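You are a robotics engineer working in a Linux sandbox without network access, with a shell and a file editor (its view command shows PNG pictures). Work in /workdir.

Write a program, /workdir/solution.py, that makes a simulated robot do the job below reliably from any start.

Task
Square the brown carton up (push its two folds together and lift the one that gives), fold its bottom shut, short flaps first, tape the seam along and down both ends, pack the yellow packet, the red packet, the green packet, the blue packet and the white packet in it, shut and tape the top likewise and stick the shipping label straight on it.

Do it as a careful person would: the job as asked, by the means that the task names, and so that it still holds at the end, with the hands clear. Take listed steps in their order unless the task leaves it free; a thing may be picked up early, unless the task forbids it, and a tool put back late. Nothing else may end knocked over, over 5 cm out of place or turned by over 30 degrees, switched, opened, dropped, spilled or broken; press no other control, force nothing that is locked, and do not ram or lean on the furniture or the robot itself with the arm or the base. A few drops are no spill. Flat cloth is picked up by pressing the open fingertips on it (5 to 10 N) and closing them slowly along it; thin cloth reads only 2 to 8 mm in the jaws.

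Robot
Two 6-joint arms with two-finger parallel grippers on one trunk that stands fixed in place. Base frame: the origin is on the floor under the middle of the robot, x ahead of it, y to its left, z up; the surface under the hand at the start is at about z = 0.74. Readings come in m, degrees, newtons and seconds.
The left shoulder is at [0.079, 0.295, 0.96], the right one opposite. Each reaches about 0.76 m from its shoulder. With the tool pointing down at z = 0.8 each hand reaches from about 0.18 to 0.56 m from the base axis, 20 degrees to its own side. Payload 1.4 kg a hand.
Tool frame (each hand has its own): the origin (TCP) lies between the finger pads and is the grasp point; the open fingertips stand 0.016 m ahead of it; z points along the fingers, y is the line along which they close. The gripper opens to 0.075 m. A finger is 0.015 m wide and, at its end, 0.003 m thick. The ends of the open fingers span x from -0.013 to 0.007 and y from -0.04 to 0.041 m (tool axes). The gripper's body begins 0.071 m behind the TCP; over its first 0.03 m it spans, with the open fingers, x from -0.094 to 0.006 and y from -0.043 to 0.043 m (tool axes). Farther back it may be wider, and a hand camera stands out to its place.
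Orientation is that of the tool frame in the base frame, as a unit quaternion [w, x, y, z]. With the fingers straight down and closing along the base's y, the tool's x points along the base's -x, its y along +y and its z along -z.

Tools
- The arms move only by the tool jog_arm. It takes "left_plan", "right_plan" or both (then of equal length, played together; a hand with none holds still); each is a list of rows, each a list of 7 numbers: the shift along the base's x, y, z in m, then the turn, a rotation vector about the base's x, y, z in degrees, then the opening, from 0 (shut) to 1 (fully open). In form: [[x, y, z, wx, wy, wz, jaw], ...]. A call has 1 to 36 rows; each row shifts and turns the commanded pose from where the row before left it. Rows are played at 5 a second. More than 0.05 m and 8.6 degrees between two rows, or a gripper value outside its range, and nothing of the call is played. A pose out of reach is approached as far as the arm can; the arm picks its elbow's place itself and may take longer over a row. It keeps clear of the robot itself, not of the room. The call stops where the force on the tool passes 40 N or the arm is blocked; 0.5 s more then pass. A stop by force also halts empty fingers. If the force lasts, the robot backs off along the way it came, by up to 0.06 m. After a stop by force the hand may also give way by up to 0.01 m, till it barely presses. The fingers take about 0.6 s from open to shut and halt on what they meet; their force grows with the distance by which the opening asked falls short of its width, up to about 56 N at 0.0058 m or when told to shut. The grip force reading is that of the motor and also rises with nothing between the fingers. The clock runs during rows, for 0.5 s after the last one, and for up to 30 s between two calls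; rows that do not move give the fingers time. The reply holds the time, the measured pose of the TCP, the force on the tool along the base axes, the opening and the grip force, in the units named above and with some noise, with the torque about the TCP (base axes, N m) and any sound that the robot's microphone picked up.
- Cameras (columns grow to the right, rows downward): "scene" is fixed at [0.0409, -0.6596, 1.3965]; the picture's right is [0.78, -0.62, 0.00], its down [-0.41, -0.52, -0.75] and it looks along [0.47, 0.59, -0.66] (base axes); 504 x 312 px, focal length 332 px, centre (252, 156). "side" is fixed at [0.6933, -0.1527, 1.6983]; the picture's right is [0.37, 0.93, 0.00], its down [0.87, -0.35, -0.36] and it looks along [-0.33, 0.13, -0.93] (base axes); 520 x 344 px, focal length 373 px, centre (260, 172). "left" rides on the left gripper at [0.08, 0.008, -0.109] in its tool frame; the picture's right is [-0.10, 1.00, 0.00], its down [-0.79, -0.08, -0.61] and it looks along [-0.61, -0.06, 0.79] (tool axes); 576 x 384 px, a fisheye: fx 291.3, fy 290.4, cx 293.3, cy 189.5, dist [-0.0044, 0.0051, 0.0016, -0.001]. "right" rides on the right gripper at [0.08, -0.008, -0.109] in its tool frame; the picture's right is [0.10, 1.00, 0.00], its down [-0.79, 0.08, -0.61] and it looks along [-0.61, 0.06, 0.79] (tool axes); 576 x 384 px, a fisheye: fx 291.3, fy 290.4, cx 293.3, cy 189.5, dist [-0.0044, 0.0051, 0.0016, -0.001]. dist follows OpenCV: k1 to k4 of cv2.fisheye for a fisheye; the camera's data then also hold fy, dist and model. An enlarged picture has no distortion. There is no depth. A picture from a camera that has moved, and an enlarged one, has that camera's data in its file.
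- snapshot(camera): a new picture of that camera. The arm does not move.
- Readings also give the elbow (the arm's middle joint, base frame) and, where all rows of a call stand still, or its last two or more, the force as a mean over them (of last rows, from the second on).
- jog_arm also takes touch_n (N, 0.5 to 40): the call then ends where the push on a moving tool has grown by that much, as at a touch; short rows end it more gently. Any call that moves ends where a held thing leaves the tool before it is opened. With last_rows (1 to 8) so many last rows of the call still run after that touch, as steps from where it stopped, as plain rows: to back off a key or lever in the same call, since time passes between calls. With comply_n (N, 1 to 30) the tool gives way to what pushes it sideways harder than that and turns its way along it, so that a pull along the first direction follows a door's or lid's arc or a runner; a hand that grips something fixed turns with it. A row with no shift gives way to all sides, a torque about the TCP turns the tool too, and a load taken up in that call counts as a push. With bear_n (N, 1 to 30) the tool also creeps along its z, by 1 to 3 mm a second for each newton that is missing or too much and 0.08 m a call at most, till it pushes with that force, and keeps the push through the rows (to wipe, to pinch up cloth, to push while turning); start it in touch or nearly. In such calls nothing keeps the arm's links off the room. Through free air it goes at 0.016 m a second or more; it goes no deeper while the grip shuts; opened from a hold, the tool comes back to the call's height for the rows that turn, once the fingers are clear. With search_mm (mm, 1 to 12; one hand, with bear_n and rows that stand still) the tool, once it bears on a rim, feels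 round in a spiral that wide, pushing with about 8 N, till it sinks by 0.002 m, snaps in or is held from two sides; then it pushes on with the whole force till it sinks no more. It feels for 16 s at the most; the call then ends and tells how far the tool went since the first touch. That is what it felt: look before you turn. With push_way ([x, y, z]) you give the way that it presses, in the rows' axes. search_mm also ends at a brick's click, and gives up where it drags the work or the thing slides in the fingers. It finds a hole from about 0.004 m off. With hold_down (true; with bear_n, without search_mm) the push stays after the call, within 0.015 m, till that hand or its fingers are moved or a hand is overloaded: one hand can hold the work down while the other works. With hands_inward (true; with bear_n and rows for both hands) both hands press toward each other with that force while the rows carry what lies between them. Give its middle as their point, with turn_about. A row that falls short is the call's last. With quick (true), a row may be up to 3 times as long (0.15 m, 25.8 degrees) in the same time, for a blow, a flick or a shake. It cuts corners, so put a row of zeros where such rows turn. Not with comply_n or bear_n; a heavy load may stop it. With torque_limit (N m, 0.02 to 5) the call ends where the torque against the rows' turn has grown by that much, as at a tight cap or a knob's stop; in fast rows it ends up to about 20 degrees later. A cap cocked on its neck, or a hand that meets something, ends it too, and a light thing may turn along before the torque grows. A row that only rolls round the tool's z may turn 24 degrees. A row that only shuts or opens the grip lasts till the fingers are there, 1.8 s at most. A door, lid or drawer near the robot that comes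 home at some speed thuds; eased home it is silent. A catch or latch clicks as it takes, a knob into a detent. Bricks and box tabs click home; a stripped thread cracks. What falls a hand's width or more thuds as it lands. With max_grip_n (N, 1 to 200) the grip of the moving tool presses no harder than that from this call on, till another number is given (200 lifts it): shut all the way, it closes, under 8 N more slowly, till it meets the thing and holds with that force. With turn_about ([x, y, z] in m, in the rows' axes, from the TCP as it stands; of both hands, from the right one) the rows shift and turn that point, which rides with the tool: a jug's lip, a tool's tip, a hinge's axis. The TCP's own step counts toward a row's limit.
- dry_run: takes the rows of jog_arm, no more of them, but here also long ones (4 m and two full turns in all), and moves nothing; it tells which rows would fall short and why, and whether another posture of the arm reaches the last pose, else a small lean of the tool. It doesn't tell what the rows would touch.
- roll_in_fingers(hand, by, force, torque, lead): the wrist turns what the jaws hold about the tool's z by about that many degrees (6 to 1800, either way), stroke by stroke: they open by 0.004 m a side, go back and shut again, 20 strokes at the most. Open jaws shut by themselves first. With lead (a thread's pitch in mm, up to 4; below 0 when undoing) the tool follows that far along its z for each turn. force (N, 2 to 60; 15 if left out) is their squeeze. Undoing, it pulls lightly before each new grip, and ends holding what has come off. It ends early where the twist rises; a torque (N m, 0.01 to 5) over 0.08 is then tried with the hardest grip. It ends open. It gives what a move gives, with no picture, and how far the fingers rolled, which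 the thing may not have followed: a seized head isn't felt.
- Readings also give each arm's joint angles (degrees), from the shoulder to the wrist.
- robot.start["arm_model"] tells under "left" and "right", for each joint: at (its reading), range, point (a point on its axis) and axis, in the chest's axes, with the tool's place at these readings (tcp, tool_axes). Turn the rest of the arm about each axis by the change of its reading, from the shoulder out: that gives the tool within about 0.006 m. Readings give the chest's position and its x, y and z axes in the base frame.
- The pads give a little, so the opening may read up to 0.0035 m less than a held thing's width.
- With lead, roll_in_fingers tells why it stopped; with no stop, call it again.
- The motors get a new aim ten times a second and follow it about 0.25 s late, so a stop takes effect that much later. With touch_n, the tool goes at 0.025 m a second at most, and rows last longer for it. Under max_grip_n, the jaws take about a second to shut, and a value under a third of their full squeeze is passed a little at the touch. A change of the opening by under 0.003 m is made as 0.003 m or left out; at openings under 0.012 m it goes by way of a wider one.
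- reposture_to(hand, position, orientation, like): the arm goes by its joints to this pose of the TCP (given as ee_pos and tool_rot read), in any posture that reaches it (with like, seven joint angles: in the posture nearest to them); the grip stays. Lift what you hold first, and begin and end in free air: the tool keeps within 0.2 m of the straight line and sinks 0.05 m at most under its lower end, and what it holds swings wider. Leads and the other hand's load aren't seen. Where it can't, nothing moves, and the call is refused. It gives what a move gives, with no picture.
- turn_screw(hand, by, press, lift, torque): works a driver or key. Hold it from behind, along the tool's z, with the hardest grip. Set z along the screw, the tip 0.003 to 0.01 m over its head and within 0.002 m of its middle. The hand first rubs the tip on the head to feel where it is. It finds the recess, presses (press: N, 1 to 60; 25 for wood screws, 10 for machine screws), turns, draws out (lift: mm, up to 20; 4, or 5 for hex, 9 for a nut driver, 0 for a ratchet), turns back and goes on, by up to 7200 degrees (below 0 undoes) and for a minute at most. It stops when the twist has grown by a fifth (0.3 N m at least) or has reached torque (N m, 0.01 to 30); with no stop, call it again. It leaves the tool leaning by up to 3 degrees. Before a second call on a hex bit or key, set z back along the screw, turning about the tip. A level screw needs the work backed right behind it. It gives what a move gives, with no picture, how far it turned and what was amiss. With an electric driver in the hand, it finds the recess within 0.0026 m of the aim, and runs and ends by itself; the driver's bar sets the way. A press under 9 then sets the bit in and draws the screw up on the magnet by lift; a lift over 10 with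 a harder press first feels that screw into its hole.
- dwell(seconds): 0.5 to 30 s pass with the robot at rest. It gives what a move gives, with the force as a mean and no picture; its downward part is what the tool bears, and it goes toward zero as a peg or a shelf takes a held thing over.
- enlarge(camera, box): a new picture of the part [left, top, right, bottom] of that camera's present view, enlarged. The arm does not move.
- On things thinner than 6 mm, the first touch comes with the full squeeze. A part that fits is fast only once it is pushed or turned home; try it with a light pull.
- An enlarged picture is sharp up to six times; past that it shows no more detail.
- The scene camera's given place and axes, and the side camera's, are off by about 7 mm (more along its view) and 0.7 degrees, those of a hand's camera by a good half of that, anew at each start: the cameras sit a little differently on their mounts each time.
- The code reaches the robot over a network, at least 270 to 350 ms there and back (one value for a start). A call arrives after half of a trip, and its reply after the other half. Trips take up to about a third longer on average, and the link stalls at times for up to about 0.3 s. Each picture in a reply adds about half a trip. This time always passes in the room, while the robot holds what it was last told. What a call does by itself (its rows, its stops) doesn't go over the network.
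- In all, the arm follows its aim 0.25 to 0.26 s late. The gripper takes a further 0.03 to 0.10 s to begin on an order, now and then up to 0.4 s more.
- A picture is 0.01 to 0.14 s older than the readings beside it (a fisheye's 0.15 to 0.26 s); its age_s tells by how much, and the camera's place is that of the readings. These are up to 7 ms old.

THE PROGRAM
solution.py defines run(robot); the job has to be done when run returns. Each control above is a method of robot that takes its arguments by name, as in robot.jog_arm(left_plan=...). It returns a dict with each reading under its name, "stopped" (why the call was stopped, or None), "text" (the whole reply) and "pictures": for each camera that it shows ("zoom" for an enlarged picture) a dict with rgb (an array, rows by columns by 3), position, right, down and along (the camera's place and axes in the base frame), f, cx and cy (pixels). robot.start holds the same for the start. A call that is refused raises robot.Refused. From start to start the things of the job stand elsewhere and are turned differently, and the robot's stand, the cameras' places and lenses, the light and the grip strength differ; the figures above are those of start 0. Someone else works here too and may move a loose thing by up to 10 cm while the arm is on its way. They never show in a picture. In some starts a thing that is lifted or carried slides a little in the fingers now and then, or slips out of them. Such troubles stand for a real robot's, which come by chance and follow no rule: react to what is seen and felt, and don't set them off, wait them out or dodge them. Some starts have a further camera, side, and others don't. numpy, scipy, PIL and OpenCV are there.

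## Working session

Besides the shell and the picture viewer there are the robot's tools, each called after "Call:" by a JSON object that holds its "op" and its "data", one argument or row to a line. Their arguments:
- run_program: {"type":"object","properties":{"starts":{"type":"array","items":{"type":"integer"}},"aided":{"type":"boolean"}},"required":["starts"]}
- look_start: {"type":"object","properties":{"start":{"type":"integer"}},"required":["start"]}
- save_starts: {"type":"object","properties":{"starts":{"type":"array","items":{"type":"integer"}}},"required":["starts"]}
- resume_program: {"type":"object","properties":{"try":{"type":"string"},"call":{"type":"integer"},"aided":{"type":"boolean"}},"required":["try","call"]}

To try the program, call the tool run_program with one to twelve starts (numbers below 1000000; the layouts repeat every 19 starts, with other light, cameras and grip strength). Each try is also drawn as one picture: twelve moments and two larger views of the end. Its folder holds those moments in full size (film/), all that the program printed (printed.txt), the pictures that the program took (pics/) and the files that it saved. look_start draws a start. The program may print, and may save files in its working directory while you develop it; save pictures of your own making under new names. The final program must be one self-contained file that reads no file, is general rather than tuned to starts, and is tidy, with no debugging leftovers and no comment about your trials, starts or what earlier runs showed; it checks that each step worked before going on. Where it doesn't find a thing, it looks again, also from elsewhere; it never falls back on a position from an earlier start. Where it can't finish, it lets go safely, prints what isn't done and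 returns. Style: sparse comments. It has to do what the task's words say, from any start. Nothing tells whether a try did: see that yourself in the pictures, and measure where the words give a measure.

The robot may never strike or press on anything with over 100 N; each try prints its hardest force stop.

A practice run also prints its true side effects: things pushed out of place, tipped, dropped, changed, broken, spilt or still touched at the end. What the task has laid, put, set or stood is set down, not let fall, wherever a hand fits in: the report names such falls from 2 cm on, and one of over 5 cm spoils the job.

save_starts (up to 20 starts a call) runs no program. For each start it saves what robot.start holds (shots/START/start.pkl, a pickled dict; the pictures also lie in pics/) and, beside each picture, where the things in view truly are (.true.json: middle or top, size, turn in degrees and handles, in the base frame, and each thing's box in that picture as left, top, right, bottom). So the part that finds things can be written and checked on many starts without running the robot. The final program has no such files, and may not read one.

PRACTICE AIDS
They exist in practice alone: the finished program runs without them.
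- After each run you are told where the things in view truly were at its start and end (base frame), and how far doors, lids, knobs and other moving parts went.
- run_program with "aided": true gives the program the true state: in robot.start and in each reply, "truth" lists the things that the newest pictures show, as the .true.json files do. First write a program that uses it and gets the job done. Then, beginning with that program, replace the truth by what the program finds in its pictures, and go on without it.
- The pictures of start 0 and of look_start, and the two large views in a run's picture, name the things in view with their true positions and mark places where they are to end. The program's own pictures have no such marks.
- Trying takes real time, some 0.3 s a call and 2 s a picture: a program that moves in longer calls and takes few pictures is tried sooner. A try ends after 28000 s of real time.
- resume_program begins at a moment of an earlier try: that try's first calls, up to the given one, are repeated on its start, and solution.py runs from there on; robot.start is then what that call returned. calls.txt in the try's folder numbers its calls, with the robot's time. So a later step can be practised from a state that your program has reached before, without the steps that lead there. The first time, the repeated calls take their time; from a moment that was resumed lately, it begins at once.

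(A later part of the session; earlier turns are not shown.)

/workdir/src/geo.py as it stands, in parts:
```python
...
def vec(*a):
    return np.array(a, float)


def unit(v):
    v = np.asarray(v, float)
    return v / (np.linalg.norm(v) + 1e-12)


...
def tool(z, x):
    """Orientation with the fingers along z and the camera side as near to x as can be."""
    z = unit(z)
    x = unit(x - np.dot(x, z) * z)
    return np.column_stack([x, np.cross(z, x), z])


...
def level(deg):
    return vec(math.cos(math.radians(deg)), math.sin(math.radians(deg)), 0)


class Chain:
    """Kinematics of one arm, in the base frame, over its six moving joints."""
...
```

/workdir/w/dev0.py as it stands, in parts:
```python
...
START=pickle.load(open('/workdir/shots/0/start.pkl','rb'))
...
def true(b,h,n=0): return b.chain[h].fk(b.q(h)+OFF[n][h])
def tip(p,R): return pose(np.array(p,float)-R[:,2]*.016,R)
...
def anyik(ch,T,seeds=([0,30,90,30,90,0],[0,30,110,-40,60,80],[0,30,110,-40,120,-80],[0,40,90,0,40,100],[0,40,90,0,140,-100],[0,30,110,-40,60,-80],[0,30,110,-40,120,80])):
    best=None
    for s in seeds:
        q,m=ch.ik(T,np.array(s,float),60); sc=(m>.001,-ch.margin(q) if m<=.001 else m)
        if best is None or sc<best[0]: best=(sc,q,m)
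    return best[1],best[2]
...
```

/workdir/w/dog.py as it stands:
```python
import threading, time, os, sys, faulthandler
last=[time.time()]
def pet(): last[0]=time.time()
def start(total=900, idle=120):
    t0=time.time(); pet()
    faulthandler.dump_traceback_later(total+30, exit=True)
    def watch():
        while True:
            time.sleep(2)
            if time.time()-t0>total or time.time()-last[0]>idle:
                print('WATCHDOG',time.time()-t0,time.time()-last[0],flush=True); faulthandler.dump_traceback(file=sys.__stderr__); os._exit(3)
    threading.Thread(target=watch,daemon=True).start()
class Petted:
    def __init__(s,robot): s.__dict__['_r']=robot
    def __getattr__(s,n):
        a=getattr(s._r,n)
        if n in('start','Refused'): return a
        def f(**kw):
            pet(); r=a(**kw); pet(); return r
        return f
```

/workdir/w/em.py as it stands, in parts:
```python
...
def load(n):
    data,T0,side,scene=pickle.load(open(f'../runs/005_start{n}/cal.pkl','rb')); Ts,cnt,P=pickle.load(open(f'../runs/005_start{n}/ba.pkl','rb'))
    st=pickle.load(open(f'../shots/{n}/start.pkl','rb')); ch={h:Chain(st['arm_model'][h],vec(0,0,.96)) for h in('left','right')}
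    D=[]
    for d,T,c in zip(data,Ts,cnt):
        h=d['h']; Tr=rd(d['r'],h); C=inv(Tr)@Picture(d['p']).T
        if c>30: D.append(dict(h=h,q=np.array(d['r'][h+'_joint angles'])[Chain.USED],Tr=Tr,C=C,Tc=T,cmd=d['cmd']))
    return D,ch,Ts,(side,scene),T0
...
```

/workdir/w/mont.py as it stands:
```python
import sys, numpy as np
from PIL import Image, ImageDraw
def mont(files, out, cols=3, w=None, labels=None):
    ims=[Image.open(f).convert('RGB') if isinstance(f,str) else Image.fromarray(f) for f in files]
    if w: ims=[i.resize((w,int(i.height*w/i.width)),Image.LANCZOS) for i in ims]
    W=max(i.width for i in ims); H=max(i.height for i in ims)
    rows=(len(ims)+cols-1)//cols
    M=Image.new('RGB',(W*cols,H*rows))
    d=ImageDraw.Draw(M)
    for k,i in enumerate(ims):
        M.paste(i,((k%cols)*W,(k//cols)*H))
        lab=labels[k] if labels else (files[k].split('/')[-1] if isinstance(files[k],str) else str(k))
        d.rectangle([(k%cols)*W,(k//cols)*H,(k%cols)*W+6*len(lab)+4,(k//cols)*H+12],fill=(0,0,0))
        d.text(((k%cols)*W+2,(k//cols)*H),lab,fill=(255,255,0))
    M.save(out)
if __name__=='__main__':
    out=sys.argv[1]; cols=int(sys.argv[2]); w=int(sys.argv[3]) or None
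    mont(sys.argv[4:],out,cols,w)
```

```bash
cd /workdir; cat src/geo.py; cat w/dev0.py; cat w/fake0.py; cat solution.py
```

```text
import math

import cv2
import numpy as np
from scipy.optimize import least_squares
from scipy.spatial.transform import Rotation

X, Y, Z = np.eye(3)


def vec(*a):
    return np.array(a, float)


def unit(v):
    v = np.asarray(v, float)
    return v / (np.linalg.norm(v) + 1e-12)


def rotv(v):
    return cv2.Rodrigues(np.asarray(v, float))[0]


def rot(axis, deg):
    return rotv(unit(axis) * math.radians(deg))


def logr(R):
    return Rotation.from_matrix(R).as_rotvec()


def angle(R):
    return math.degrees(math.acos(min(1.0, max(-1.0, (np.trace(R) - 1) / 2))))


def pose(p=(0, 0, 0), R=np.eye(3)):
    T = np.eye(4)
    T[:3, :3] = R
    T[:3, 3] = p
    return T


def inv(T):
    R = T[:3, :3].T
    return pose(-R @ T[:3, 3], R)


def apply(T, P):
    return np.asarray(P, float) @ T[:3, :3].T + T[:3, 3]


def about(point, axis, deg):
    R = rot(axis, deg)
    return pose(point - R @ point, R)


def shifted(T, d):
    return pose(T[:3, 3] + d, T[:3, :3])


def tool(z, x):
    """Orientation with the fingers along z and the camera side as near to x as can be."""
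    z = unit(z)
    x = unit(x - np.dot(x, z) * z)
    return np.column_stack([x, np.cross(z, x), z])


def blend(A, B, s):
    w = logr(B[:3, :3] @ A[:3, :3].T)
    return pose(A[:3, 3] + s * (B[:3, 3] - A[:3, 3]), rotv(s * w) @ A[:3, :3])


def wrap(a, period=360.0):
    return (a + period / 2) % period - period / 2


def heading(v):
    return math.degrees(math.atan2(v[1], v[0]))


def level(deg):
    return vec(math.cos(math.radians(deg)), math.sin(math.radians(deg)), 0)


class Chain:
    """Kinematics of one arm, in the base frame, over its six moving joints."""
    USED = [0, 1, 3, 4, 5, 6]

    def __init__(self, model, chest):
        u = self.USED
        self.at = np.array(model['at'])[u]
        self.lo, self.hi = np.array(model['range'])[u].T
        self.point = np.array(model['point'])[u] + chest
        self.axis = np.array([unit(a) for a in np.array(model['axis'])[u]])
        U, _, V = np.linalg.svd(np.array(model['tool_axes']).T)
        self.home = pose(np.array(model['tcp']) + chest, U @ V)

    def frames(self, q):
        R, t = np.eye(3), np.zeros(3)
        pts, axes = np.empty((6, 3)), np.empty((6, 3))
        for i, d in enumerate(np.radians(q - self.at)):
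            pts[i], axes[i] = R @ self.point[i] + t, R @ self.axis[i]
            R = R @ rotv(self.axis[i] * d)
            t = pts[i] - R @ self.point[i]
        return pose(t, R) @ self.home, pts, axes

    def fk(self, q):
        return self.frames(q)[0]

    def ik(self, T, q0, iters=40):
        """Joint angles for T near q0, and the miss (m, with 0.2 m counted for a radian)."""
        q = np.array(q0, float)
        for _ in range(iters):
            F, pts, axes = self.frames(q)
            e = np.r_[T[:3, 3] - F[:3, 3], 0.2 * cv2.Rodrigues(T[:3, :3] @ F[:3, :3].T)[0].ravel()]
            miss = np.linalg.norm(e)
            if miss < 2e-4:
                break
            J = np.vstack([np.cross(axes, F[:3, 3] - pts).T, 0.2 * axes.T])
            d = np.degrees(np.linalg.solve(J.T @ J + 1e-4 * np.eye(6), J.T @ e))
            new = np.clip(q + d * min(1, 25 / (np.abs(d).max() + 1e-9)), self.lo, self.hi)
            if np.abs(new - q).max() < 0.01:
                break
            q = new
        return q, miss

    def margin(self, q):
        return float(np.minimum(q - self.lo, self.hi - q).min())


class Picture:
    """An image with its camera; T is the camera's pose (x right, y down, z along)."""

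    def __init__(self, p):
        self.rgb = np.ascontiguousarray(p['rgb'])
        self.h, self.w = self.rgb.shape[:2]
        U, _, V = np.linalg.svd(np.column_stack([p['right'], p['down'], p['along']]))
        self.T = pose(p['position'], U @ V)
        self.f = vec(p['f'], p.get('fy', p['f']))
        self.c = vec(p['cx'], p['cy']) - 0.5
        self.k = np.array(p['dist']) if p.get('model') == 'fisheye' else None

    def _bend(self, th):
        t2 = th * th
        return th * (1 + t2 * (self.k[0] + t2 * (self.k[1] + t2 * (self.k[2] + t2 * self.k[3]))))

    def pixels(self, C):
        if self.k is None:
            return C[..., :2] / np.maximum(C[..., 2:], 1e-3) * self.f + self.c
        r = np.hypot(C[..., 0], C[..., 1]) + 1e-12
        th = np.minimum(np.arctan2(r, C[..., 2]), 1.6)
        return C[..., :2] * (self._bend(th) / r)[..., None] * self.f + self.c

    def project(self, P, T=None):
        T = self.T if T is None else T
        return self.pixels((np.asarray(P, float) - T[:3, 3]) @ T[:3, :3])

    def rays(self, uv):
        m = (np.asarray(uv, float) - self.c) / self.f
        if self.k is None:
            d = np.concatenate([m, np.ones_like(m[..., :1])], -1)
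            d /= np.linalg.norm(d, axis=-1, keepdims=True)
        else:
            r = np.hypot(m[..., 0], m[..., 1]) + 1e-12
            th = r.copy()
            for _ in range(5):
                th += r - self._bend(th)
            d = np.concatenate([m * (np.sin(th) / r)[..., None], np.cos(th)[..., None]], -1)
        return d @ self.T[:3, :3].T

    def on_plane(self, uv, point, normal=Z):
        d, o = self.rays(uv), self.T[:3, 3]
        return o + d * (np.dot(point - o, normal) / (d @ normal))[..., None]
import sys, pickle, time, json
sys.path.insert(0,'/workdir/src')
from geo import *
import dog, re
np.set_printoptions(precision=4,suppress=True,linewidth=160)
START=pickle.load(open('/workdir/shots/0/start.pkl','rb'))
DOWN=tool(-Z,-X)
def rd(r,h):
    w,x,y,z=r[h+'_tool_rot']
    return pose(r[h+'_ee_pos'],Rotation.from_quat([x,y,z,w]).as_matrix())
class Bot:
    def __init__(s,robot,limit=900,res=None):
        dog.start(limit); robot=dog.Petted(robot)
        s.robot=robot; s.r=robot.start
        if 'left_ee_pos' not in s.r: s.r=robot.dwell(seconds=0.5)
        am=robot.start.get('arm_model',START['arm_model'])
        s.chain={h:Chain(am[h],vec(0,0,.96)) for h in ('left','right')}
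        s.cmd={h:rd(s.r,h) for h in ('left','right')}
        s.jaw={h:min(1,s.r[h+'_opening']/0.075) for h in ('left','right')}
        s.log=[]; s.n=0; s.states=[]
        if res:
            t=s.r['time_s']; s.states=[x for x in pickle.load(open('/workdir/runs/%s/state.pkl'%res,'rb')) if x[0]<=t+.01 or t==0]
            s.cmd,s.jaw=dict(s.states[-1][1]),dict(s.states[-1][2])
            if t==0:
                f=robot._r
                for h in s.cmd: f.c[h]=s.cmd[h]; f.q[h]=s.states[-1][3][h] if len(s.states[-1])>3 else anyik(s.chain[h],s.cmd[h])[0]
                s.r=f.rep()
    def T(s,h): return rd(s.r,h)
    def q(s,h): return np.array(s.r[h+'_joint angles'])[Chain.USED]
    def F(s,h): return np.array(s.r[h+'_ft_force'])
    def play(s,paths,jaw={},step=0.03,turn=7,hold=0,show=True,**kw):
        # paths: hand -> list of poses
        hs=list(paths); n=len(paths[hs[0]]); rows={h:[] for h in hs}; cur={h:s.cmd[h] for h in hs}; seq={h:[] for h in hs}
        for h in hs: s.jaw[h]=jaw.get(h,s.jaw[h])
        for i in range(n):
            m=max(1,*[math.ceil(max(np.linalg.norm(paths[h][i][:3,3]-cur[h][:3,3])/step,angle(paths[h][i][:3,:3]@cur[h][:3,:3].T)/turn)-1e-6) for h in hs])
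            for h in hs:
                A=cur[h]
                for k in range(1,m+1):
                    B=blend(A,paths[h][i],k/m)
                    rows[h].append([*map(float,B[:3,3]-cur[h][:3,3]),*map(float,np.degrees(logr(B[:3,:3]@cur[h][:3,:3].T))),float(s.jaw[h])]); cur[h]=B; seq[h].append(B)
        for h in hs:
            rows[h]+=[[0]*6+[float(s.jaw[h])]]*hold; seq[h]+=[cur[h]]*hold
        N=len(rows[hs[0]])
        for a in range(0,N,36):
            s.r=s.robot.jog_arm(**{h+'_plan':rows[h][a:a+36] for h in hs},**kw)
            if s.r['stopped']:
                print('STOP',s.r['stopped'])
                for h in hs: s.cmd[h]=s.T(h)
                break
            m=re.search(r'out of reach.*?row (\d+)',s.r['text'])
            if m:
                for h in hs: s.cmd[h]=s.T(h)
                break
            for h in hs: s.cmd[h]=seq[h][min(a+35,N-1)]
        s.states.append((s.r['time_s'],dict(s.cmd),dict(s.jaw),{h:s.q(h) for h in s.cmd})); pickle.dump(s.states,open('state.pkl','wb'))
        extra=[l[:170] for l in s.r['text'].split('\n') if not l.startswith(('stops so far','stopped in','left_','right_','time_s','chest','left joints allow','right joints allow'))]
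        if extra and extra!=['']: print('   >>',extra)
        if show:
            for h in hs: s.show(h)
        return s.r
    def show(s,h):
        T=s.T(h)
        print('t%.0f %s p%s e%s er%.1f F%s o%.4f g%.0f q%s'%(s.r['time_s'],h[0],np.round(T[:3,3],3),np.round((T[:3,3]-s.cmd[h][:3,3])*1000,0),angle(T[:3,:3]@s.cmd[h][:3,:3].T),s.F(h),s.r[h+'_opening'],s.r[h+'_finger_force'],np.round(s.q(h)).astype(int)))
    def go(s,h,T,jaw=None,**kw):
        return s.play({h:T if isinstance(T,list) else [T]},{} if jaw is None else {h:jaw},**kw)
    def go2(s,L,R,**kw):
        return s.play({'left':L if isinstance(L,list) else [L],'right':R if isinstance(R,list) else [R]},**kw)
    def rel(s,h,d,**kw): return s.go(h,shifted(s.cmd[h],np.array(d,float)),**kw)
    def snap(s,cam,name=None):
        r=s.robot.snapshot(camera=cam); p=r['pictures'][cam]; s.truth=r.get('truth')
        if name: cv2.imwrite(name+'.png',p['rgb'][...,::-1])
        return p
    def zoom(s,cam,box,name=None):
        r=s.robot.enlarge(camera=cam,box=[int(b) for b in box]); p=r['pictures']['zoom']; s.truth=r.get('truth')
        if name: cv2.imwrite(name+'.png',p['rgb'][...,::-1])
        return p
    def zoomat(s,cam,P,rad,name=None):
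        if not hasattr(s,'cams'): s.cams={}
        if cam not in s.cams or cam in('left','right'): s.cams[cam]=Picture(s.snap(cam))
        c=s.cams[cam]; uv=c.project(P); r=rad/np.linalg.norm(P-c.T[:3,3])*c.f[0]
        return s.zoom(cam,[max(0,uv[0]-r*1.5),max(0,uv[1]-r),min(c.w,uv[0]+r*1.5),min(c.h,uv[1]+r)],name)
    def things(s,cams=('side','scene')):
        T={}
        for c in cams:
            s.snap(c)
            for t in s.truth: T[t['name'].replace('brown ','')]=t
        return T
    def carton(s,cams=('side','scene')):
        T=s.things(cams); c=T.get('carton',{})
        print('   carton',c.get('centre'),'yaw',c.get('yaw'),'tilt',c.get('tilt'),{k[7:].replace(' flap','').replace('bottom','B').replace('top','T'):t['now'] for k,t in sorted(T.items()) if k.startswith('carton ') and 'now' in t})
        return T
OFF={0:{'left':vec(-.2,.3,-.3,.9,.1,-.2),'right':vec(-.6,.2,0,.4,-1.2,2.8)}}
def fix(b,h,T,n=0):
    c=b.chain[h]; q,m=c.ik(T,b.q(h),80)
    if m>.002: print('IK miss',h,round(m,3),q.round())
    return c.fk(q-OFF[n][h])
def true(b,h,n=0): return b.chain[h].fk(b.q(h)+OFF[n][h])
def tip(p,R): return pose(np.array(p,float)-R[:,2]*.016,R)
def clamp_pose(sg,u,half,gam,phi,ctr):
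    # sg +1 right, -1 left; u carton long axis to the right; phi 0 forward .. 90 down
    v=np.cross(Z,u); a=v*math.cos(math.radians(phi))-Z*math.sin(math.radians(phi))
    z=-sg*u*math.cos(math.radians(gam))+a*math.sin(math.radians(gam))
    R=tool(z,-sg*u)
    return pose(ctr+sg*u*half-R@vec(.006,0,.016),R)
def anyik(ch,T,seeds=([0,30,90,30,90,0],[0,30,110,-40,60,80],[0,30,110,-40,120,-80],[0,40,90,0,40,100],[0,40,90,0,140,-100],[0,30,110,-40,60,-80],[0,30,110,-40,120,80])):
    best=None
    for s in seeds:
        q,m=ch.ik(T,np.array(s,float),60); sc=(m>.001,-ch.margin(q) if m<=.001 else m)
        if best is None or sc<best[0]: best=(sc,q,m)
    return best[1],best[2]
ROLLER=vec(.139,-.05,0)
def grip(tau,gx,flip=False,gz=0):
    t=math.radians(tau); s=-1 if flip else 1
    return pose(vec(gx,-.017,gz),tool(vec(math.sin(t),0,-math.cos(t)),-s*vec(math.cos(t),0,math.sin(t))))
def gunat(p,drag,lean):
    # roller centre at p, upright, handle leaning toward drag by lean deg
    gz=np.cross(-Z,-drag); R=rot(np.cross(Z,drag),lean)@np.column_stack([-Z,-drag,gz])
    return pose(p-R@ROLLER,R)
def sounds(r): return [l for l in r['text'].split('\n') if 'ound' in l or 'heard' in l]

def truth_of(b,word,cams=('left','side','scene','right')):
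    out={}
    for c in cams:
        b.snap(c)
        for t in b.truth or []:
            if any(w in t['name'] for w in word.split('|')): t.pop('box',None); out[t['name']]=t
    for t in out.values(): print('    ',t)
    return out
def lp(u,wall,gam,phi,sg=1):
    v=np.cross(Z,u); a=v*math.cos(math.radians(phi))-Z*math.sin(math.radians(phi))
    z=sg*u*math.cos(math.radians(gam))+a*math.sin(math.radians(gam))
    return tip(wall,tool(z,a))
def short(b,cams=('side','scene')):
    T={}
    for c in cams:
        b.snap(c)
        for t in b.truth or []: T[t['name'].replace('brown ','')]=t
    w={k[7:12].strip():t['centre'] for k,t in T.items() if k.endswith('wall')}
    c=T.get('carton',{})
    print('   C',c.get('centre'),c.get('yaw'),c.get('tilt'),w,{k[7:].replace(' flap','').replace(' bottom','B').replace(' top','T').replace(' wall','W'):round(t['now']) for k,t in sorted(T.items()) if k.startswith('carton ') and 'now' in t and abs(t['now'])>2})
    return T
from dev0 import *
class Refused(Exception): pass
class Fake:
    Refused=Refused
    def __init__(s,n=0):
        s.start=pickle.load(open(f'/workdir/shots/{n}/start.pkl','rb')); s.n=n
        s.ch={h:Chain(s.start['arm_model'][h],vec(0,0,.96)) for h in('left','right')}
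        s.q={h:s.ch[h].at.copy() for h in s.ch}; s.c={h:s.ch[h].fk(s.q[h]) for h in s.ch}; s.t=0; s.j={h:1 for h in s.ch}
    def rep(s,txt=''):
        r=dict(stopped=None,text=txt,time_s=s.t,pictures={})
        for h in s.ch:
            T=s.ch[h].fk(s.q[h]); x,y,z,w=Rotation.from_matrix(T[:3,:3]).as_quat()
            r[h+'_ee_pos']=list(T[:3,3]); r[h+'_tool_rot']=[w,x,y,z]; r[h+'_ft_force']=[0,0,0]; r[h+'_opening']=s.j[h]*.075; r[h+'_finger_force']=0; r[h+'_mean force']=[0,0,0]; r[h+'_wrist_torque']=[0,0,0]
            r[h+'_joint angles']=list(np.insert(s.q[h],2,0))
        return r
    def jog_arm(s,left_plan=None,right_plan=None,**kw):
        P={h:p for h,p in(('left',left_plan),('right',right_plan)) if p}
        for i in range(len(list(P.values())[0])):
            s.t+=.2
            for h,p in P.items():
                r=np.array(p[i]); assert np.linalg.norm(r[:3])<=.05 and np.linalg.norm(r[3:6])<=8.6 or kw.get('quick') or np.linalg.norm(r[3:6])<=24
                s.c[h]=pose(s.c[h][:3,3]+r[:3],rotv(np.radians(r[3:6]))@s.c[h][:3,:3]); s.j[h]=r[6]
                s.q[h],m=s.ch[h].ik(s.c[h],s.q[h])
                if m>.003:
                    s.c[h]=s.ch[h].fk(s.q[h]); return s.rep(f'{h} hand out of reach: row {i+1} miss {m:.3f} q {s.q[h].round()}')
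        s.t+=.8
        return s.rep()
    def dwell(s,seconds): s.t+=seconds; return s.rep()
    def snapshot(s,camera): return dict(pictures={camera:s.start['pictures'][camera]},truth=json.load(open(f'/workdir/shots/{s.n}/pics/000_{camera}.true.json'))['things'])
    def enlarge(s,camera,box): return dict(pictures={'zoom':s.start['pictures'][camera]})
    def reposture_to(s,hand,position,orientation,like=None):
        w,x,y,z=orientation; s.c[hand]=pose(position,Rotation.from_quat([x,y,z,w]).as_matrix())
        s.q[hand],m=s.ch[hand].ik(s.c[hand],s.ch[hand].at if like is None else np.array(like)[Chain.USED],100); print('repost miss',m); return s.rep()
if __name__=='__main__':
    import os; sys.path.insert(0,'/workdir'); os.makedirs('/tmp/fk',exist_ok=True); os.chdir('/tmp/fk')
    import solution; solution.run(Fake(int(sys.argv[1]) if len(sys.argv)>1 else 0))
import sys; sys.path.insert(0,'/workdir/w')
from dev0 import *
def run(robot):
    sys.stdout=open('log.txt','w',buffering=1)
    b=Bot(robot,400)
    b.jaw={'left':0,'right':0}
    b.go('left',pose(vec(.28,.45,1.0),DOWN),show=False)
    def where():
        b.snap('side'); return [np.array(t['centre']) for t in b.truth if t['name'] in('brown carton back top flap',)]
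    for name,x,y,Rr in (('left wall',.38,-.07,DOWN),('left flap',.28,-.07,DOWN),('back flap',.28,-.2,DOWN),('back wall 48 straight',.39,-.2,rot(Y,-48)@DOWN),('back wall 38 sloped',.36,-.2,rot(Y,38)@DOWN),('back wall 50 side',.39,-.2,rot(Y,-50)@rot(Z,90)@DOWN),('left wall 30',.39,-.07,rot(Y,-30)@DOWN)):
        print(name); z=.744 if y>-.1 else .747
        R=lambda x,y,z:fix(b,'right',tip(vec(x,y,z),Rr))
        b.go('right',R(x,y,.82),show=False); b.go('right',R(x,y,.77),step=.015,show=False); b.go('right',R(x,y,z),step=.005,hold=1); a=where()
        b.go('right',R(x,y-.03,z),step=.008,hold=1); c=where(); print('     moved',a,c)
        b.go('right',R(x,y+.012,z),step=.008,show=False)
        b.go('right',R(x,y,.82),show=False)
```

View /workdir/start0/pics/000_scene.png

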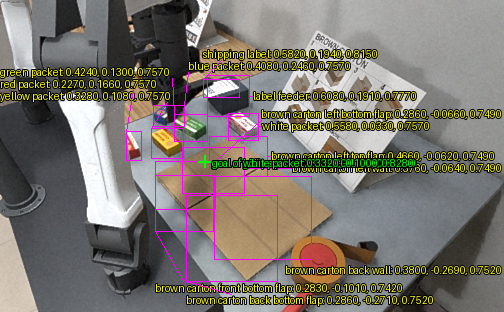

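View /workdir/start0/pics/000_side.png

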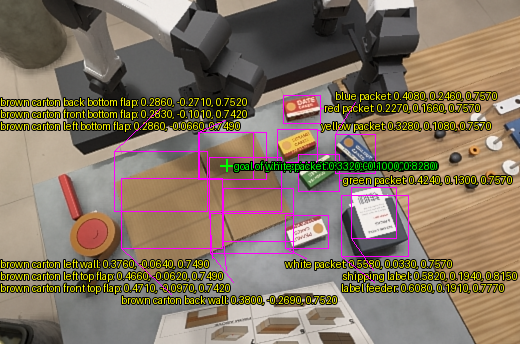

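```bash
cd /workdir; python3 -c "
import json
d=json.load(open('shots/0/pics/000_side.true.json'))
for t in d['things']: t.pop('box',None); print(t)
"; ls runs/018_start0 runs/018_start0/*/ | head -60; tail -5 runs/018_start0/calls.txt
```

```text
{'name': 'brown carton', 'centre': [0.377, -0.099, 0.742], 'size': [0.24, 0.101, 0.004], 'yaw': -89.0, 'tilt': 0, 'foot_top_z': [0.74, 0.743]}
{'name': 'yellow packet', 'centre': [0.328, 0.108, 0.757], 'size': [0.095, 0.05, 0.034], 'yaw': 93.0, 'tilt': 0, 'foot_top_z': [0.74, 0.774]}
{'name': 'brown carton inside', 'top': [0.332, -0.1, 0.828], 'size': [0.228, 0.158], 'yaw': -89.0}
{'name': 'red packet', 'centre': [0.227, 0.166, 0.757], 'size': [0.095, 0.05, 0.034], 'yaw': 83.0, 'tilt': 0, 'foot_top_z': [0.74, 0.774]}
{'name': 'green packet', 'centre': [0.424, 0.13, 0.757], 'size': [0.095, 0.05, 0.034], 'yaw': -78.0, 'tilt': 0, 'foot_top_z': [0.74, 0.774]}
{'name': 'blue packet', 'centre': [0.408, 0.246, 0.757], 'size': [0.095, 0.05, 0.034], 'yaw': 23.0, 'tilt': 0, 'foot_top_z': [0.74, 0.774]}
{'name': 'white packet', 'centre': [0.558, 0.033, 0.757], 'size': [0.095, 0.05, 0.034], 'yaw': -92.0, 'tilt': 0, 'foot_top_z': [0.74, 0.774]}
{'name': 'shipping label', 'centre': [0.582, 0.194, 0.815], 'size': [0.076, 0.114, 0.0], 'yaw': -97.0, 'tilt': 0, 'foot_top_z': [0.814, 0.816]}
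{'name': 'brown carton left bottom flap', 'centre': [0.286, -0.066, 0.749], 'handles': [[0.252, -0.094, 0.75]], 'moves': 'turns', 'axis': [0.02, -1.0, 0.03], 'pivot': [0.329, -0.065, 0.749], 'now': 0.0, 'shut_open': [90.0, 0.0]}
{'name': 'brown carton front bottom flap', 'centre': [0.283, -0.101, 0.742], 'handles': [[0.248, -0.063, 0.742]], 'moves': 'turns', 'axis': [-0.02, 1.0, 0.0], 'pivot': [0.326, -0.1, 0.742], 'now': 0.0, 'shut_open': [90.0, 0.0]}
{'name': 'brown carton left wall', 'centre': [0.376, -0.064, 0.749], 'moves': 'turns', 'axis': [-1.0, -0.02, 0.0], 'pivot': [0.378, -0.149, 0.75], 'now': 2.0, 'shut_open': [90.0, 0.0]}
{'name': 'brown carton back bottom flap', 'centre': [0.286, -0.271, 0.752], 'handles': [[0.253, -0.311, 0.752]], 'moves': 'turns', 'axis': [0.02, -1.0, 0.0], 'pivot': [0.33, -0.27, 0.752], 'now': 0.0, 'shut_open': [90.0, 0.0]}
{'name': 'brown carton left top flap', 'centre': [0.466, -0.062, 0.749], 'handles': [[0.501, -0.062, 0.749]], 'moves': 'turns', 'axis': [-0.02, 1.0, -0.03], 'pivot': [0.423, -0.063, 0.749], 'now': 0.0, 'shut_open': [90.0, 0.0]}
{'name': 'label feeder', 'centre': [0.608, 0.191, 0.777], 'size': [0.12, 0.118, 0.075], 'yaw': -97.0, 'tilt': 0, 'foot_top_z': [0.74, 0.815]}
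{'name': 'brown carton front top flap', 'centre': [0.471, -0.097, 0.742], 'handles': [[0.506, -0.097, 0.742]], 'moves': 'turns', 'axis': [0.02, -1.0, 0.0], 'pivot': [0.428, -0.098, 0.742], 'now': 0.0, 'shut_open': [90.0, 0.0]}
{'name': 'brown carton back wall', 'centre': [0.38, -0.269, 0.752], 'moves': 'turns', 'axis': [-1.0, -0.02, 0.0], 'pivot': [0.383, -0.389, 0.75], 'now': 178.0, 'shut_open': [90.0, 0.0]}
runs/018_start0:
a62.png
a66.png
a7.png
calls.txt
film
film.png
log.txt
pics
printed.txt
solution.py
state.pkl

runs/018_start0/film/:
00_98s.png
01_106s.png
02_106s.png
03_122s.png
04_134s.png
05_141s.png
06_141s.png
07_149s.png
08_158s.png
09_159s.png
10_159s.png
11_160s.png

runs/018_start0/pics/:
078_zoom.json
078_zoom.png
082_side.json
082_side.png
085_side.json
085_side.png
087_side.json
087_side.png
090_side.json
090_side.png
091_side.json
091_side.png
092_zoom.json
092_zoom.png
095_side.json
095_side.png
097_side.json
097_side.png
098_zoom.json
098_zoom.png
101_side.json
101_side.png
104_side.json
104_side.png
105_scene.json
105_scene.png
106_zoom.json
106_zoom.png
79 156.2 s snapshot
80 157.8 s jog_arm
81 158.2 s snapshot
82 158.7 s snapshot
83 159.2 s enlarge
```

View /workdir/runs/018_start0/film.png

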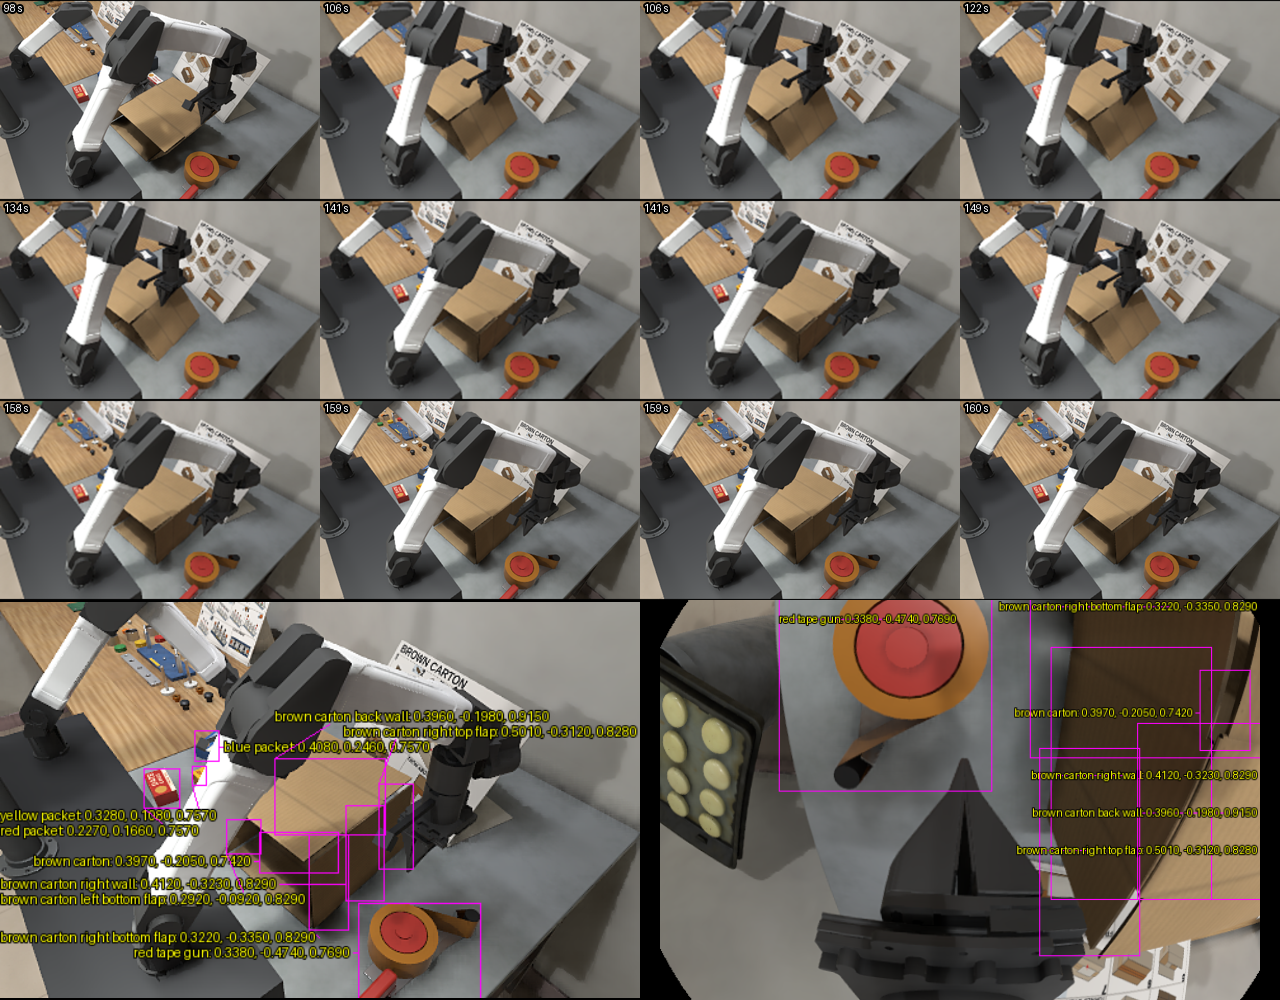

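```bash
cd /workdir; cat runs/018_start0/solution.py; cat runs/018_start0/log.txt | tail -40; cat runs/009_start0/solution.py; cat runs/011_start0/solution.py
```

```text
import sys; sys.path.insert(0,'/workdir/w')
from dev0 import *
def run(robot):
    sys.stdout=open('log.txt','w',buffering=1)
    b=Bot(robot,400,'011_start0')
    u=level(-89); v=np.cross(Z,u); c=vec(.377,-.099,.74)
    Lf=c-u*.12+v*.03
    RR=lambda a:rot(v,a)@tool(-Z,-v)
    L=lambda s,a=20,z=.0:fix(b,'left',tip(Lf+u*s+Z*z,RR(-a)))
    R=lambda s,z,a:fix(b,'right',tip(Lf+u*s+Z*z+v*.005,RR(a)))
    arc=lambda th,ds=0:R(.085+.24+.17*math.cos(math.radians(th))+ds,.17*math.sin(math.radians(th))-.02,0)
    cam=('side',)
    b.go('right',[arc(50,.03)]); 
    b.go('right',[arc(t) for t in range(60,121,10)],step=.01); b.carton(cam)
    b.robot.dwell(seconds=15); b.carton(cam)
    b.go('right',[arc(90,.01),arc(60,.03)],step=.01); b.carton(cam)
    for th,a in ((131,62),(141,66)):
        p=[arc(t) for t in range(60,th,10)]
        b.go2([L(.085,a,.022)]*len(p),p,step=.01); b.carton(cam); b.zoomat('side',c+Z*.08+u*.05,.22,'a%d'%a)
        b.go('right',[arc(100,.01),arc(60,.03)],step=.01); b.carton(cam)
    b.go('left',L(.04,50,.06)); b.carton(); b.zoomat('side',c+Z*.08+u*.05,.22,'a7')
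t100 r p[ 0.418 -0.447  0.87 ] e[-2. -2.  3.] er1.0 F[-0.5  0.7  2.8] o0.0000 g41 q[-19  38  80  62  92 -23]
t106 r p[ 0.409 -0.229  0.889] e[-7. -9.  5.] er2.5 F[-0.1 -4.2  4.2] o0.0000 g41 q[12 31 86 64 93  6]
   carton [0.394, -0.185, 0.747] yaw -83.0 tilt 3 {'back T': -0.9, 'back wall': 57.6, 'front T': -0.0, 'left B': 0.0, 'left T': 4.8, 'left wall': 122.4, 'right B': -0.0, 'right T': -0.0, 'right wall': 122.4}
   carton [0.394, -0.185, 0.747] yaw -83.0 tilt 3 {'back T': -0.9, 'back wall': 57.5, 'front T': -0.0, 'left B': 0.0, 'left T': 4.8, 'left wall': 122.5, 'right B': -0.0, 'right T': -0.0, 'right wall': 122.5}
t128 r p[ 0.418 -0.421  0.886] e[-2. -0.  1.] er0.6 F[-6.7  2.4  0.6] o0.0000 g41 q[-16  34  82  64  92 -20]
   carton [0.393, -0.186, 0.744] yaw -83.0 tilt 1 {'back wall': 111.3, 'front T': -0.0, 'left B': 0.0, 'left T': 1.3, 'left wall': 68.7, 'right B': -0.0, 'right T': -0.0, 'right wall': 68.7}
   >> ['the left forearm leant on something, up to 6 N']
t134 l p[ 0.408 -0.048  0.769] e[ 2.  3. -3.] er1.9 F[3.1 3.7 0.3] o0.0000 g41 q[ 27  56 102 -20  40  50]
t134 r p[ 0.405 -0.216  0.873] e[-11. -20.   6.] er5.7 F[-0.5 -7.   6.6] o0.0000 g41 q[15 34 86 63 96  9]
   carton [0.403, -0.193, 0.753] yaw -80.0 tilt 6 {'back T': -2.8, 'back wall': 45.0, 'front T': -0.0, 'left B': 0.0, 'left T': 2.9, 'left wall': 135.0, 'right B': -2.0, 'right T': -0.0, 'right wall': 135.0}
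   >> ['the left forearm leant on something, up to 6 N']
t142 r p[ 0.416 -0.418  0.886] e[-4.  2.  1.] er0.7 F[-8.6  1.8 -0.2] o0.0000 g41 q[-15  34  82  63  92 -19]
   carton [0.399, -0.198, 0.742] yaw -81.0 tilt 0 {'front B': 1.1, 'front T': 0.0, 'left B': 0.0, 'left T': 1.3, 'left wall': 87.0, 'right B': -1.3, 'right T': -0.0, 'right wall': 87.0}
t148 l p[ 0.403 -0.045  0.763] e[-2.  5. -8.] er3.7 F[-1.   5.6 -3.5] o0.0000 g42 q[ 27  58 103 -25  38  53]
t148 r p[ 0.409 -0.214  0.864] e[ -6. -40.  18.] er11.0 F[  1.4 -10.8  25.1] o0.0000 g41 q[ 18  36  85  62 101  10]
   carton [0.397, -0.205, 0.742] yaw -83.0 tilt 0 {'back T': -2.4, 'back wall': 45.0, 'front T': 0.0, 'left B': 0.0, 'left T': 5.3, 'left wall': 135.0, 'right B': -1.3, 'right T': -0.0, 'right wall': 135.0}
t156 r p[ 0.418 -0.419  0.886] e[-2.  1.  1.] er0.6 F[-6.6  2.3 -0.1] o0.0000 g42 q[-16  34  82  63  92 -20]
   carton [0.397, -0.205, 0.742] yaw -83.0 tilt 0 {'front B': 1.3, 'front T': 0.0, 'left B': 0.0, 'left T': 1.3, 'left wall': 92.5, 'right B': -1.3, 'right T': 0.0, 'right wall': 92.5}
t158 l p[ 0.41  -0.013  0.815] e[ 4. -5.  3.] er2.2 F[-0.1 -1.6 -4.4] o0.0000 g42 q[ 25  44 101   4  45  38]
   carton [0.397, -0.205, 0.742] yaw -83.0 tilt 0 {'back wall': 87.5, 'front T': 0.0, 'left B': 0.0, 'left T': 1.3, 'left wall': 92.5, 'right B': -1.3, 'right T': 0.0, 'right wall': 92.5}
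import sys; sys.path.insert(0,'/workdir/w')
from dev0 import *
def run(robot):
    sys.stdout=open('log.txt','w',buffering=1)
    b=Bot(robot,400)
    u=level(-89); v=np.cross(Z,u); c=vec(.377,-.099,.74)
    Lf=c-u*.12+v*.03
    RR=lambda a:rot(v,a)@tool(-Z,-v)
    L=lambda s,a=20,z=.0:fix(b,'left',tip(Lf+u*s+Z*z,RR(-a)))
    R=lambda s,z,a:fix(b,'right',tip(Lf+u*s+Z*z+v*.005,RR(a)))
    pol=lambda s0,d,be,a:R(s0+d*math.cos(math.radians(be))+.006*math.sin(math.radians(be)),d*math.sin(math.radians(be)),a)
    b.go2(L(-.015,z=.12),R(.422,.12,15),jaw={'left':0,'right':0},show=False)
    b.go2(L(-.015,z=.001),R(.422,0,15),hold=2)
    b.go2(L(.012),R(.392,-.002,15),step=.006); b.go2(L(.012,z=-.006),R(.392,-.002,15))
    B=np.arange(2,27,2)
    b.go2([L(.012,z=-.006)]*len(B),[pol(0,.392,x,15-x*.4) for x in B]); b.carton(); b.zoomat('side',c+Z*.08+u*.05,.22,'a0')
    for d in (.38,.37,.36,.35,.34,.32):
        b.go('right',pol(0,d,26,4),step=.004,hold=2); b.carton(('side',))
    b.zoomat('side',c+Z*.08+u*.05,.22,'a1')
    b.go2(L(.09,40),pol(.08,.31,33,0),step=.008); b.carton(); b.zoomat('side',c+Z*.08+u*.05,.22,'a2')
    for k,(d,be) in enumerate(((.285,35.5),(.26,39),(.24,41.5))):
        b.go2(L(.09,52),pol(.08,d,be,0),step=.008); b.carton()
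        if k==2:b.zoomat('side',c+Z*.08+u*.05,.22,'a3')
        b.go('right',pol(.08,d+.09,be-8,0),step=.008); b.carton()
    b.zoomat('side',c+Z*.08+u*.05,.22,'a4')
    robot.dwell(seconds=15); b.carton();b.zoomat('scene',c+Z*.08,.25,'a5')
import sys; sys.path.insert(0,'/workdir/w')
from dev0 import *
def run(robot):
    sys.stdout=open('log.txt','w',buffering=1)
    b=Bot(robot,400)
    u=level(-89); v=np.cross(Z,u); c=vec(.377,-.099,.74)
    Lf=c-u*.12+v*.03
    RR=lambda a:rot(v,a)@tool(-Z,-v)
    L=lambda s,a=20,z=.0:fix(b,'left',tip(Lf+u*s+Z*z,RR(-a)))
    R=lambda s,z,a:fix(b,'right',tip(Lf+u*s+Z*z+v*.005,RR(a)))
    pol=lambda s0,d,be,a:R(s0+d*math.cos(math.radians(be))+.006*math.sin(math.radians(be)),d*math.sin(math.radians(be)),a)
    b.cmd={'left':L(.012,z=-.006),'right':pol(0,.32,26,4)}
    b.go2(L(.004,20,.02),pol(0,.32,28,4),step=.004)
    b.go2(L(.085,50,.018),pol(.08,.31,31,0),step=.008,turn=3); b.carton(); b.zoomat('side',c+Z*.08+u*.05,.22,'a0')
    for k,(d,be) in enumerate(((.275,34),(.25,37),(.23,39),(.21,41))):
        b.go2(L(.085,58,.014),pol(.08,d,be,0),step=.008); b.carton()
        b.zoomat('side',c+Z*.08+u*.05,.22,'a%d'%(k+1))
        b.go('right',pol(.08,.33,30,0),step=.008); b.carton()
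    b.go('right',pol(.08,.37,26,0),step=.008); b.carton()
    b.robot.dwell(seconds=20); b.carton();b.zoomat('side',c+Z*.08+u*.05,.22,'a5')
```

```bash
cd /workdir/w; cat > t3.py <<'E'
from dev0 import *
ch={h:Chain(START['arm_model'][h],vec(0,0,.96)) for h in('left','right')}
def sq(h,c,n,half,down,fwd):
    # n: horizontal unit pointing right
    sg=1 if h=='left' else -1
    v=np.cross(Z,n)
    z=unit(sg*n+v*math.tan(math.radians(fwd))-Z*math.tan(math.radians(down)))
    best=None
    T=tip(c-sg*n*half,tool(z,-v))
    q,m=anyik(ch[h],T,seeds=([0,30,90,30,90-sg*60,0],[0,30,90,70,90-sg*60,0],[0,40,110,-30,90-sg*60,60*sg]))
    mg=min(np.minimum(q-ch[h].lo,ch[h].hi-q)[:5])
    return (mg if m<.001 else -m*1000),q
for half in (.124,.088):
  for (x,y) in((.4,-.05),(.4,-.12),(.4,-.2),(.33,-.12),(.48,-.12),(.48,-.2)):
    for yaw in(-80,-90,-100,-110,-120):
        s=''
        for h in('left','right'):
            best=max((min(sq(h,vec(x,y,z),level(yaw),half,d,f)[0] for z in(.83,.93)),d,f) for d,f in((20,0),(17,11),(12,17),(5,20)))
            s+='  %s %5.1f d%d f%d'%(h,*best)
        print(half,x,y,yaw,s)
E
time python3 t3.py
```

```text
0.124 0.4 -0.05 -80   left  27.6 d17 f11  right  15.6 d17 f11
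0.124 0.4 -0.05 -90   left  24.2 d12 f17  right  19.0 d20 f0
0.124 0.4 -0.05 -100   left  18.0 d20 f0  right  18.1 d17 f11
0.124 0.4 -0.05 -110   left  14.7 d17 f11  right  20.9 d20 f0
0.124 0.4 -0.05 -120   left   2.9 d5 f20  right  17.0 d20 f0
0.124 0.4 -0.12 -80   left  33.6 d20 f0  right -29.9 d12 f17
0.124 0.4 -0.12 -90   left  31.5 d17 f11  right  14.0 d17 f11
0.124 0.4 -0.12 -100   left  24.3 d12 f17  right  16.2 d20 f0
0.124 0.4 -0.12 -110   left  16.5 d17 f11  right  18.1 d20 f0
0.124 0.4 -0.12 -120   left  10.2 d12 f17  right  19.2 d20 f0
0.124 0.4 -0.2 -80   left  41.6 d20 f0  right -224.5 d20 f0
0.124 0.4 -0.2 -90   left  37.4 d17 f11  right -64.3 d12 f17
0.124 0.4 -0.2 -100   left  33.7 d12 f17  right   8.9 d12 f17
0.124 0.4 -0.2 -110   left  23.7 d5 f20  right  15.9 d17 f11
0.124 0.4 -0.2 -120   left  14.7 d12 f17  right  19.4 d20 f0
0.124 0.33 -0.12 -80   left  28.8 d20 f0  right -17.0 d12 f17
0.124 0.33 -0.12 -90   left  27.1 d20 f0  right  12.6 d12 f17
0.124 0.33 -0.12 -100   left  24.8 d17 f11  right  16.0 d17 f11
0.124 0.33 -0.12 -110   left  18.0 d20 f0  right  19.5 d20 f0
0.124 0.33 -0.12 -120   left  14.8 d17 f11  right  18.0 d20 f0
0.124 0.48 -0.12 -80   left  37.4 d17 f11  right -84.4 d17 f11
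0.124 0.48 -0.12 -90   left  32.1 d12 f17  right  12.0 d17 f11
0.124 0.48 -0.12 -100   left  22.2 d5 f20  right  15.0 d17 f11
0.124 0.48 -0.12 -110   left  13.8 d12 f17  right  19.3 d12 f17
0.124 0.48 -0.12 -120   left   4.3 d5 f20  right  26.6 d17 f11
0.124 0.48 -0.2 -80   left  38.6 d20 f0  right -116.7 d12 f17
0.124 0.48 -0.2 -90   left  36.8 d17 f11  right -82.3 d12 f17
0.124 0.48 -0.2 -100   left  30.3 d5 f20  right   9.7 d12 f17
0.124 0.48 -0.2 -110   left  20.2 d5 f20  right  14.7 d17 f11
0.124 0.48 -0.2 -120   left  -1.2 d5 f20  right  18.0 d20 f0
0.088 0.4 -0.05 -80   left  29.2 d20 f0  right  14.7 d17 f11
0.088 0.4 -0.05 -90   left  27.2 d17 f11  right  18.0 d20 f0
0.088 0.4 -0.05 -100   left  20.2 d12 f17  right  22.5 d17 f11
0.088 0.4 -0.05 -110   left  15.2 d17 f11  right  24.9 d20 f0
0.088 0.4 -0.05 -120   left   9.5 d12 f17  right  19.6 d20 f0
0.088 0.4 -0.12 -80   left  37.6 d20 f0  right  11.1 d12 f17
0.088 0.4 -0.12 -90   left  36.0 d17 f11  right  15.0 d17 f11
0.088 0.4 -0.12 -100   left  28.9 d12 f17  right  18.3 d20 f0
0.088 0.4 -0.12 -110   left  19.2 d12 f17  right  20.3 d17 f11
0.088 0.4 -0.12 -120   left  14.9 d17 f11  right  22.8 d20 f0
0.088 0.4 -0.2 -80   left  43.6 d20 f0  right -116.5 d12 f17
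0.088 0.4 -0.2 -90   left  38.4 d17 f11  right   0.2 d12 f17
0.088 0.4 -0.2 -100   left  34.0 d12 f17  right  16.3 d17 f11
0.088 0.4 -0.2 -110   left  28.0 d5 f20  right  19.7 d20 f0
0.088 0.4 -0.2 -120   left  17.7 d12 f17  right  18.0 d20 f0
0.088 0.33 -0.12 -80   left  29.3 d20 f0  right  11.3 d12 f17
0.088 0.33 -0.12 -90   left  31.2 d20 f0  right  15.8 d17 f11
0.088 0.33 -0.12 -100   left  29.4 d17 f11  right  19.2 d20 f0
0.088 0.33 -0.12 -110   left  22.3 d12 f17  right  18.0 d20 f0
0.088 0.33 -0.12 -120   left  15.8 d17 f11  right  12.6 d20 f0
0.088 0.48 -0.12 -80   left  38.0 d17 f11  right   6.8 d12 f17
0.088 0.48 -0.12 -90   left  33.6 d12 f17  right  14.7 d17 f11
0.088 0.48 -0.12 -100   left  26.5 d5 f20  right  18.0 d20 f0
0.088 0.48 -0.12 -110   left  17.1 d17 f11  right  22.9 d12 f17
0.088 0.48 -0.12 -120   left   7.1 d5 f20  right  27.7 d17 f11
0.088 0.48 -0.2 -80   left  41.5 d20 f0  right -109.2 d12 f17
0.088 0.48 -0.2 -90   left  40.3 d17 f11  right   3.7 d12 f17
0.088 0.48 -0.2 -100   left  33.5 d12 f17  right  14.9 d17 f11
0.088 0.48 -0.2 -110   left  23.9 d5 f20  right  18.2 d20 f0
0.088 0.48 -0.2 -120   left  13.8 d5 f20  right  22.1 d12 f17
real	0m5.347s
user	0m5.389s
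sys	0m0.056s
```

```bash
cd /workdir/w; cat lay.py; python3 - <<'E'
from lay import *
E
```

```text
from dev0 import *
from mont import mont
def truth(n):
    T={}
    for c in ('side','scene','left','right'):
        try:
            for t in json.load(open(f'/workdir/shots/{n}/pics/000_{c}.true.json'))['things']: T[t['name']]=t
        except FileNotFoundError: pass
    return T
if __name__=='__main__':
  ims=[]; s=.0032
  for n in range(19):
    S=pickle.load(open(f'../shots/{n}/start.pkl','rb')); T=truth(n)
    cam='side' if 'side' in S['pictures'] else 'scene'; pic=Picture(S['pictures'][cam])
    A,B=np.meshgrid(np.arange(.85,0,-s),np.arange(.5,-.7,-s),indexing='ij'); P=np.stack([A,B,A*0+.745],-1)
    uv=pic.project(P).astype(np.float32); im=cv2.remap(pic.rgb,uv[...,0],uv[...,1],cv2.INTER_LINEAR)
    px=lambda p:(int((.5-p[1])/s),int((.85-p[0])/s))
    def rect(c,yaw,a,b,col):
        u=level(yaw); v=np.cross(Z,u); cv2.polylines(im,[np.array([px(np.array(c)+u*a*i/2+v*b*j/2) for i,j in((1,1),(1,-1),(-1,-1),(-1,1))])],True,col,1)
    for k,t in T.items():
        if k=='brown carton': rect(np.array(t['centre'])+level(t['yaw'])*.085,t['yaw'],.41,.27,(0,255,255))
        elif 'packet' in k or 'feeder' in k or 'gun' in k: rect(t['centre'],t['yaw'],*t['size'][:2],(255,0,255))
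    for y in(-.3,0,.3): cv2.circle(im,px((.06,y)),4,(0,255,0),-1); cv2.circle(im,px((.4,y)),2,(0,255,0),-1)
    ims.append(im)
  mont(ims,'a.png',5)
```

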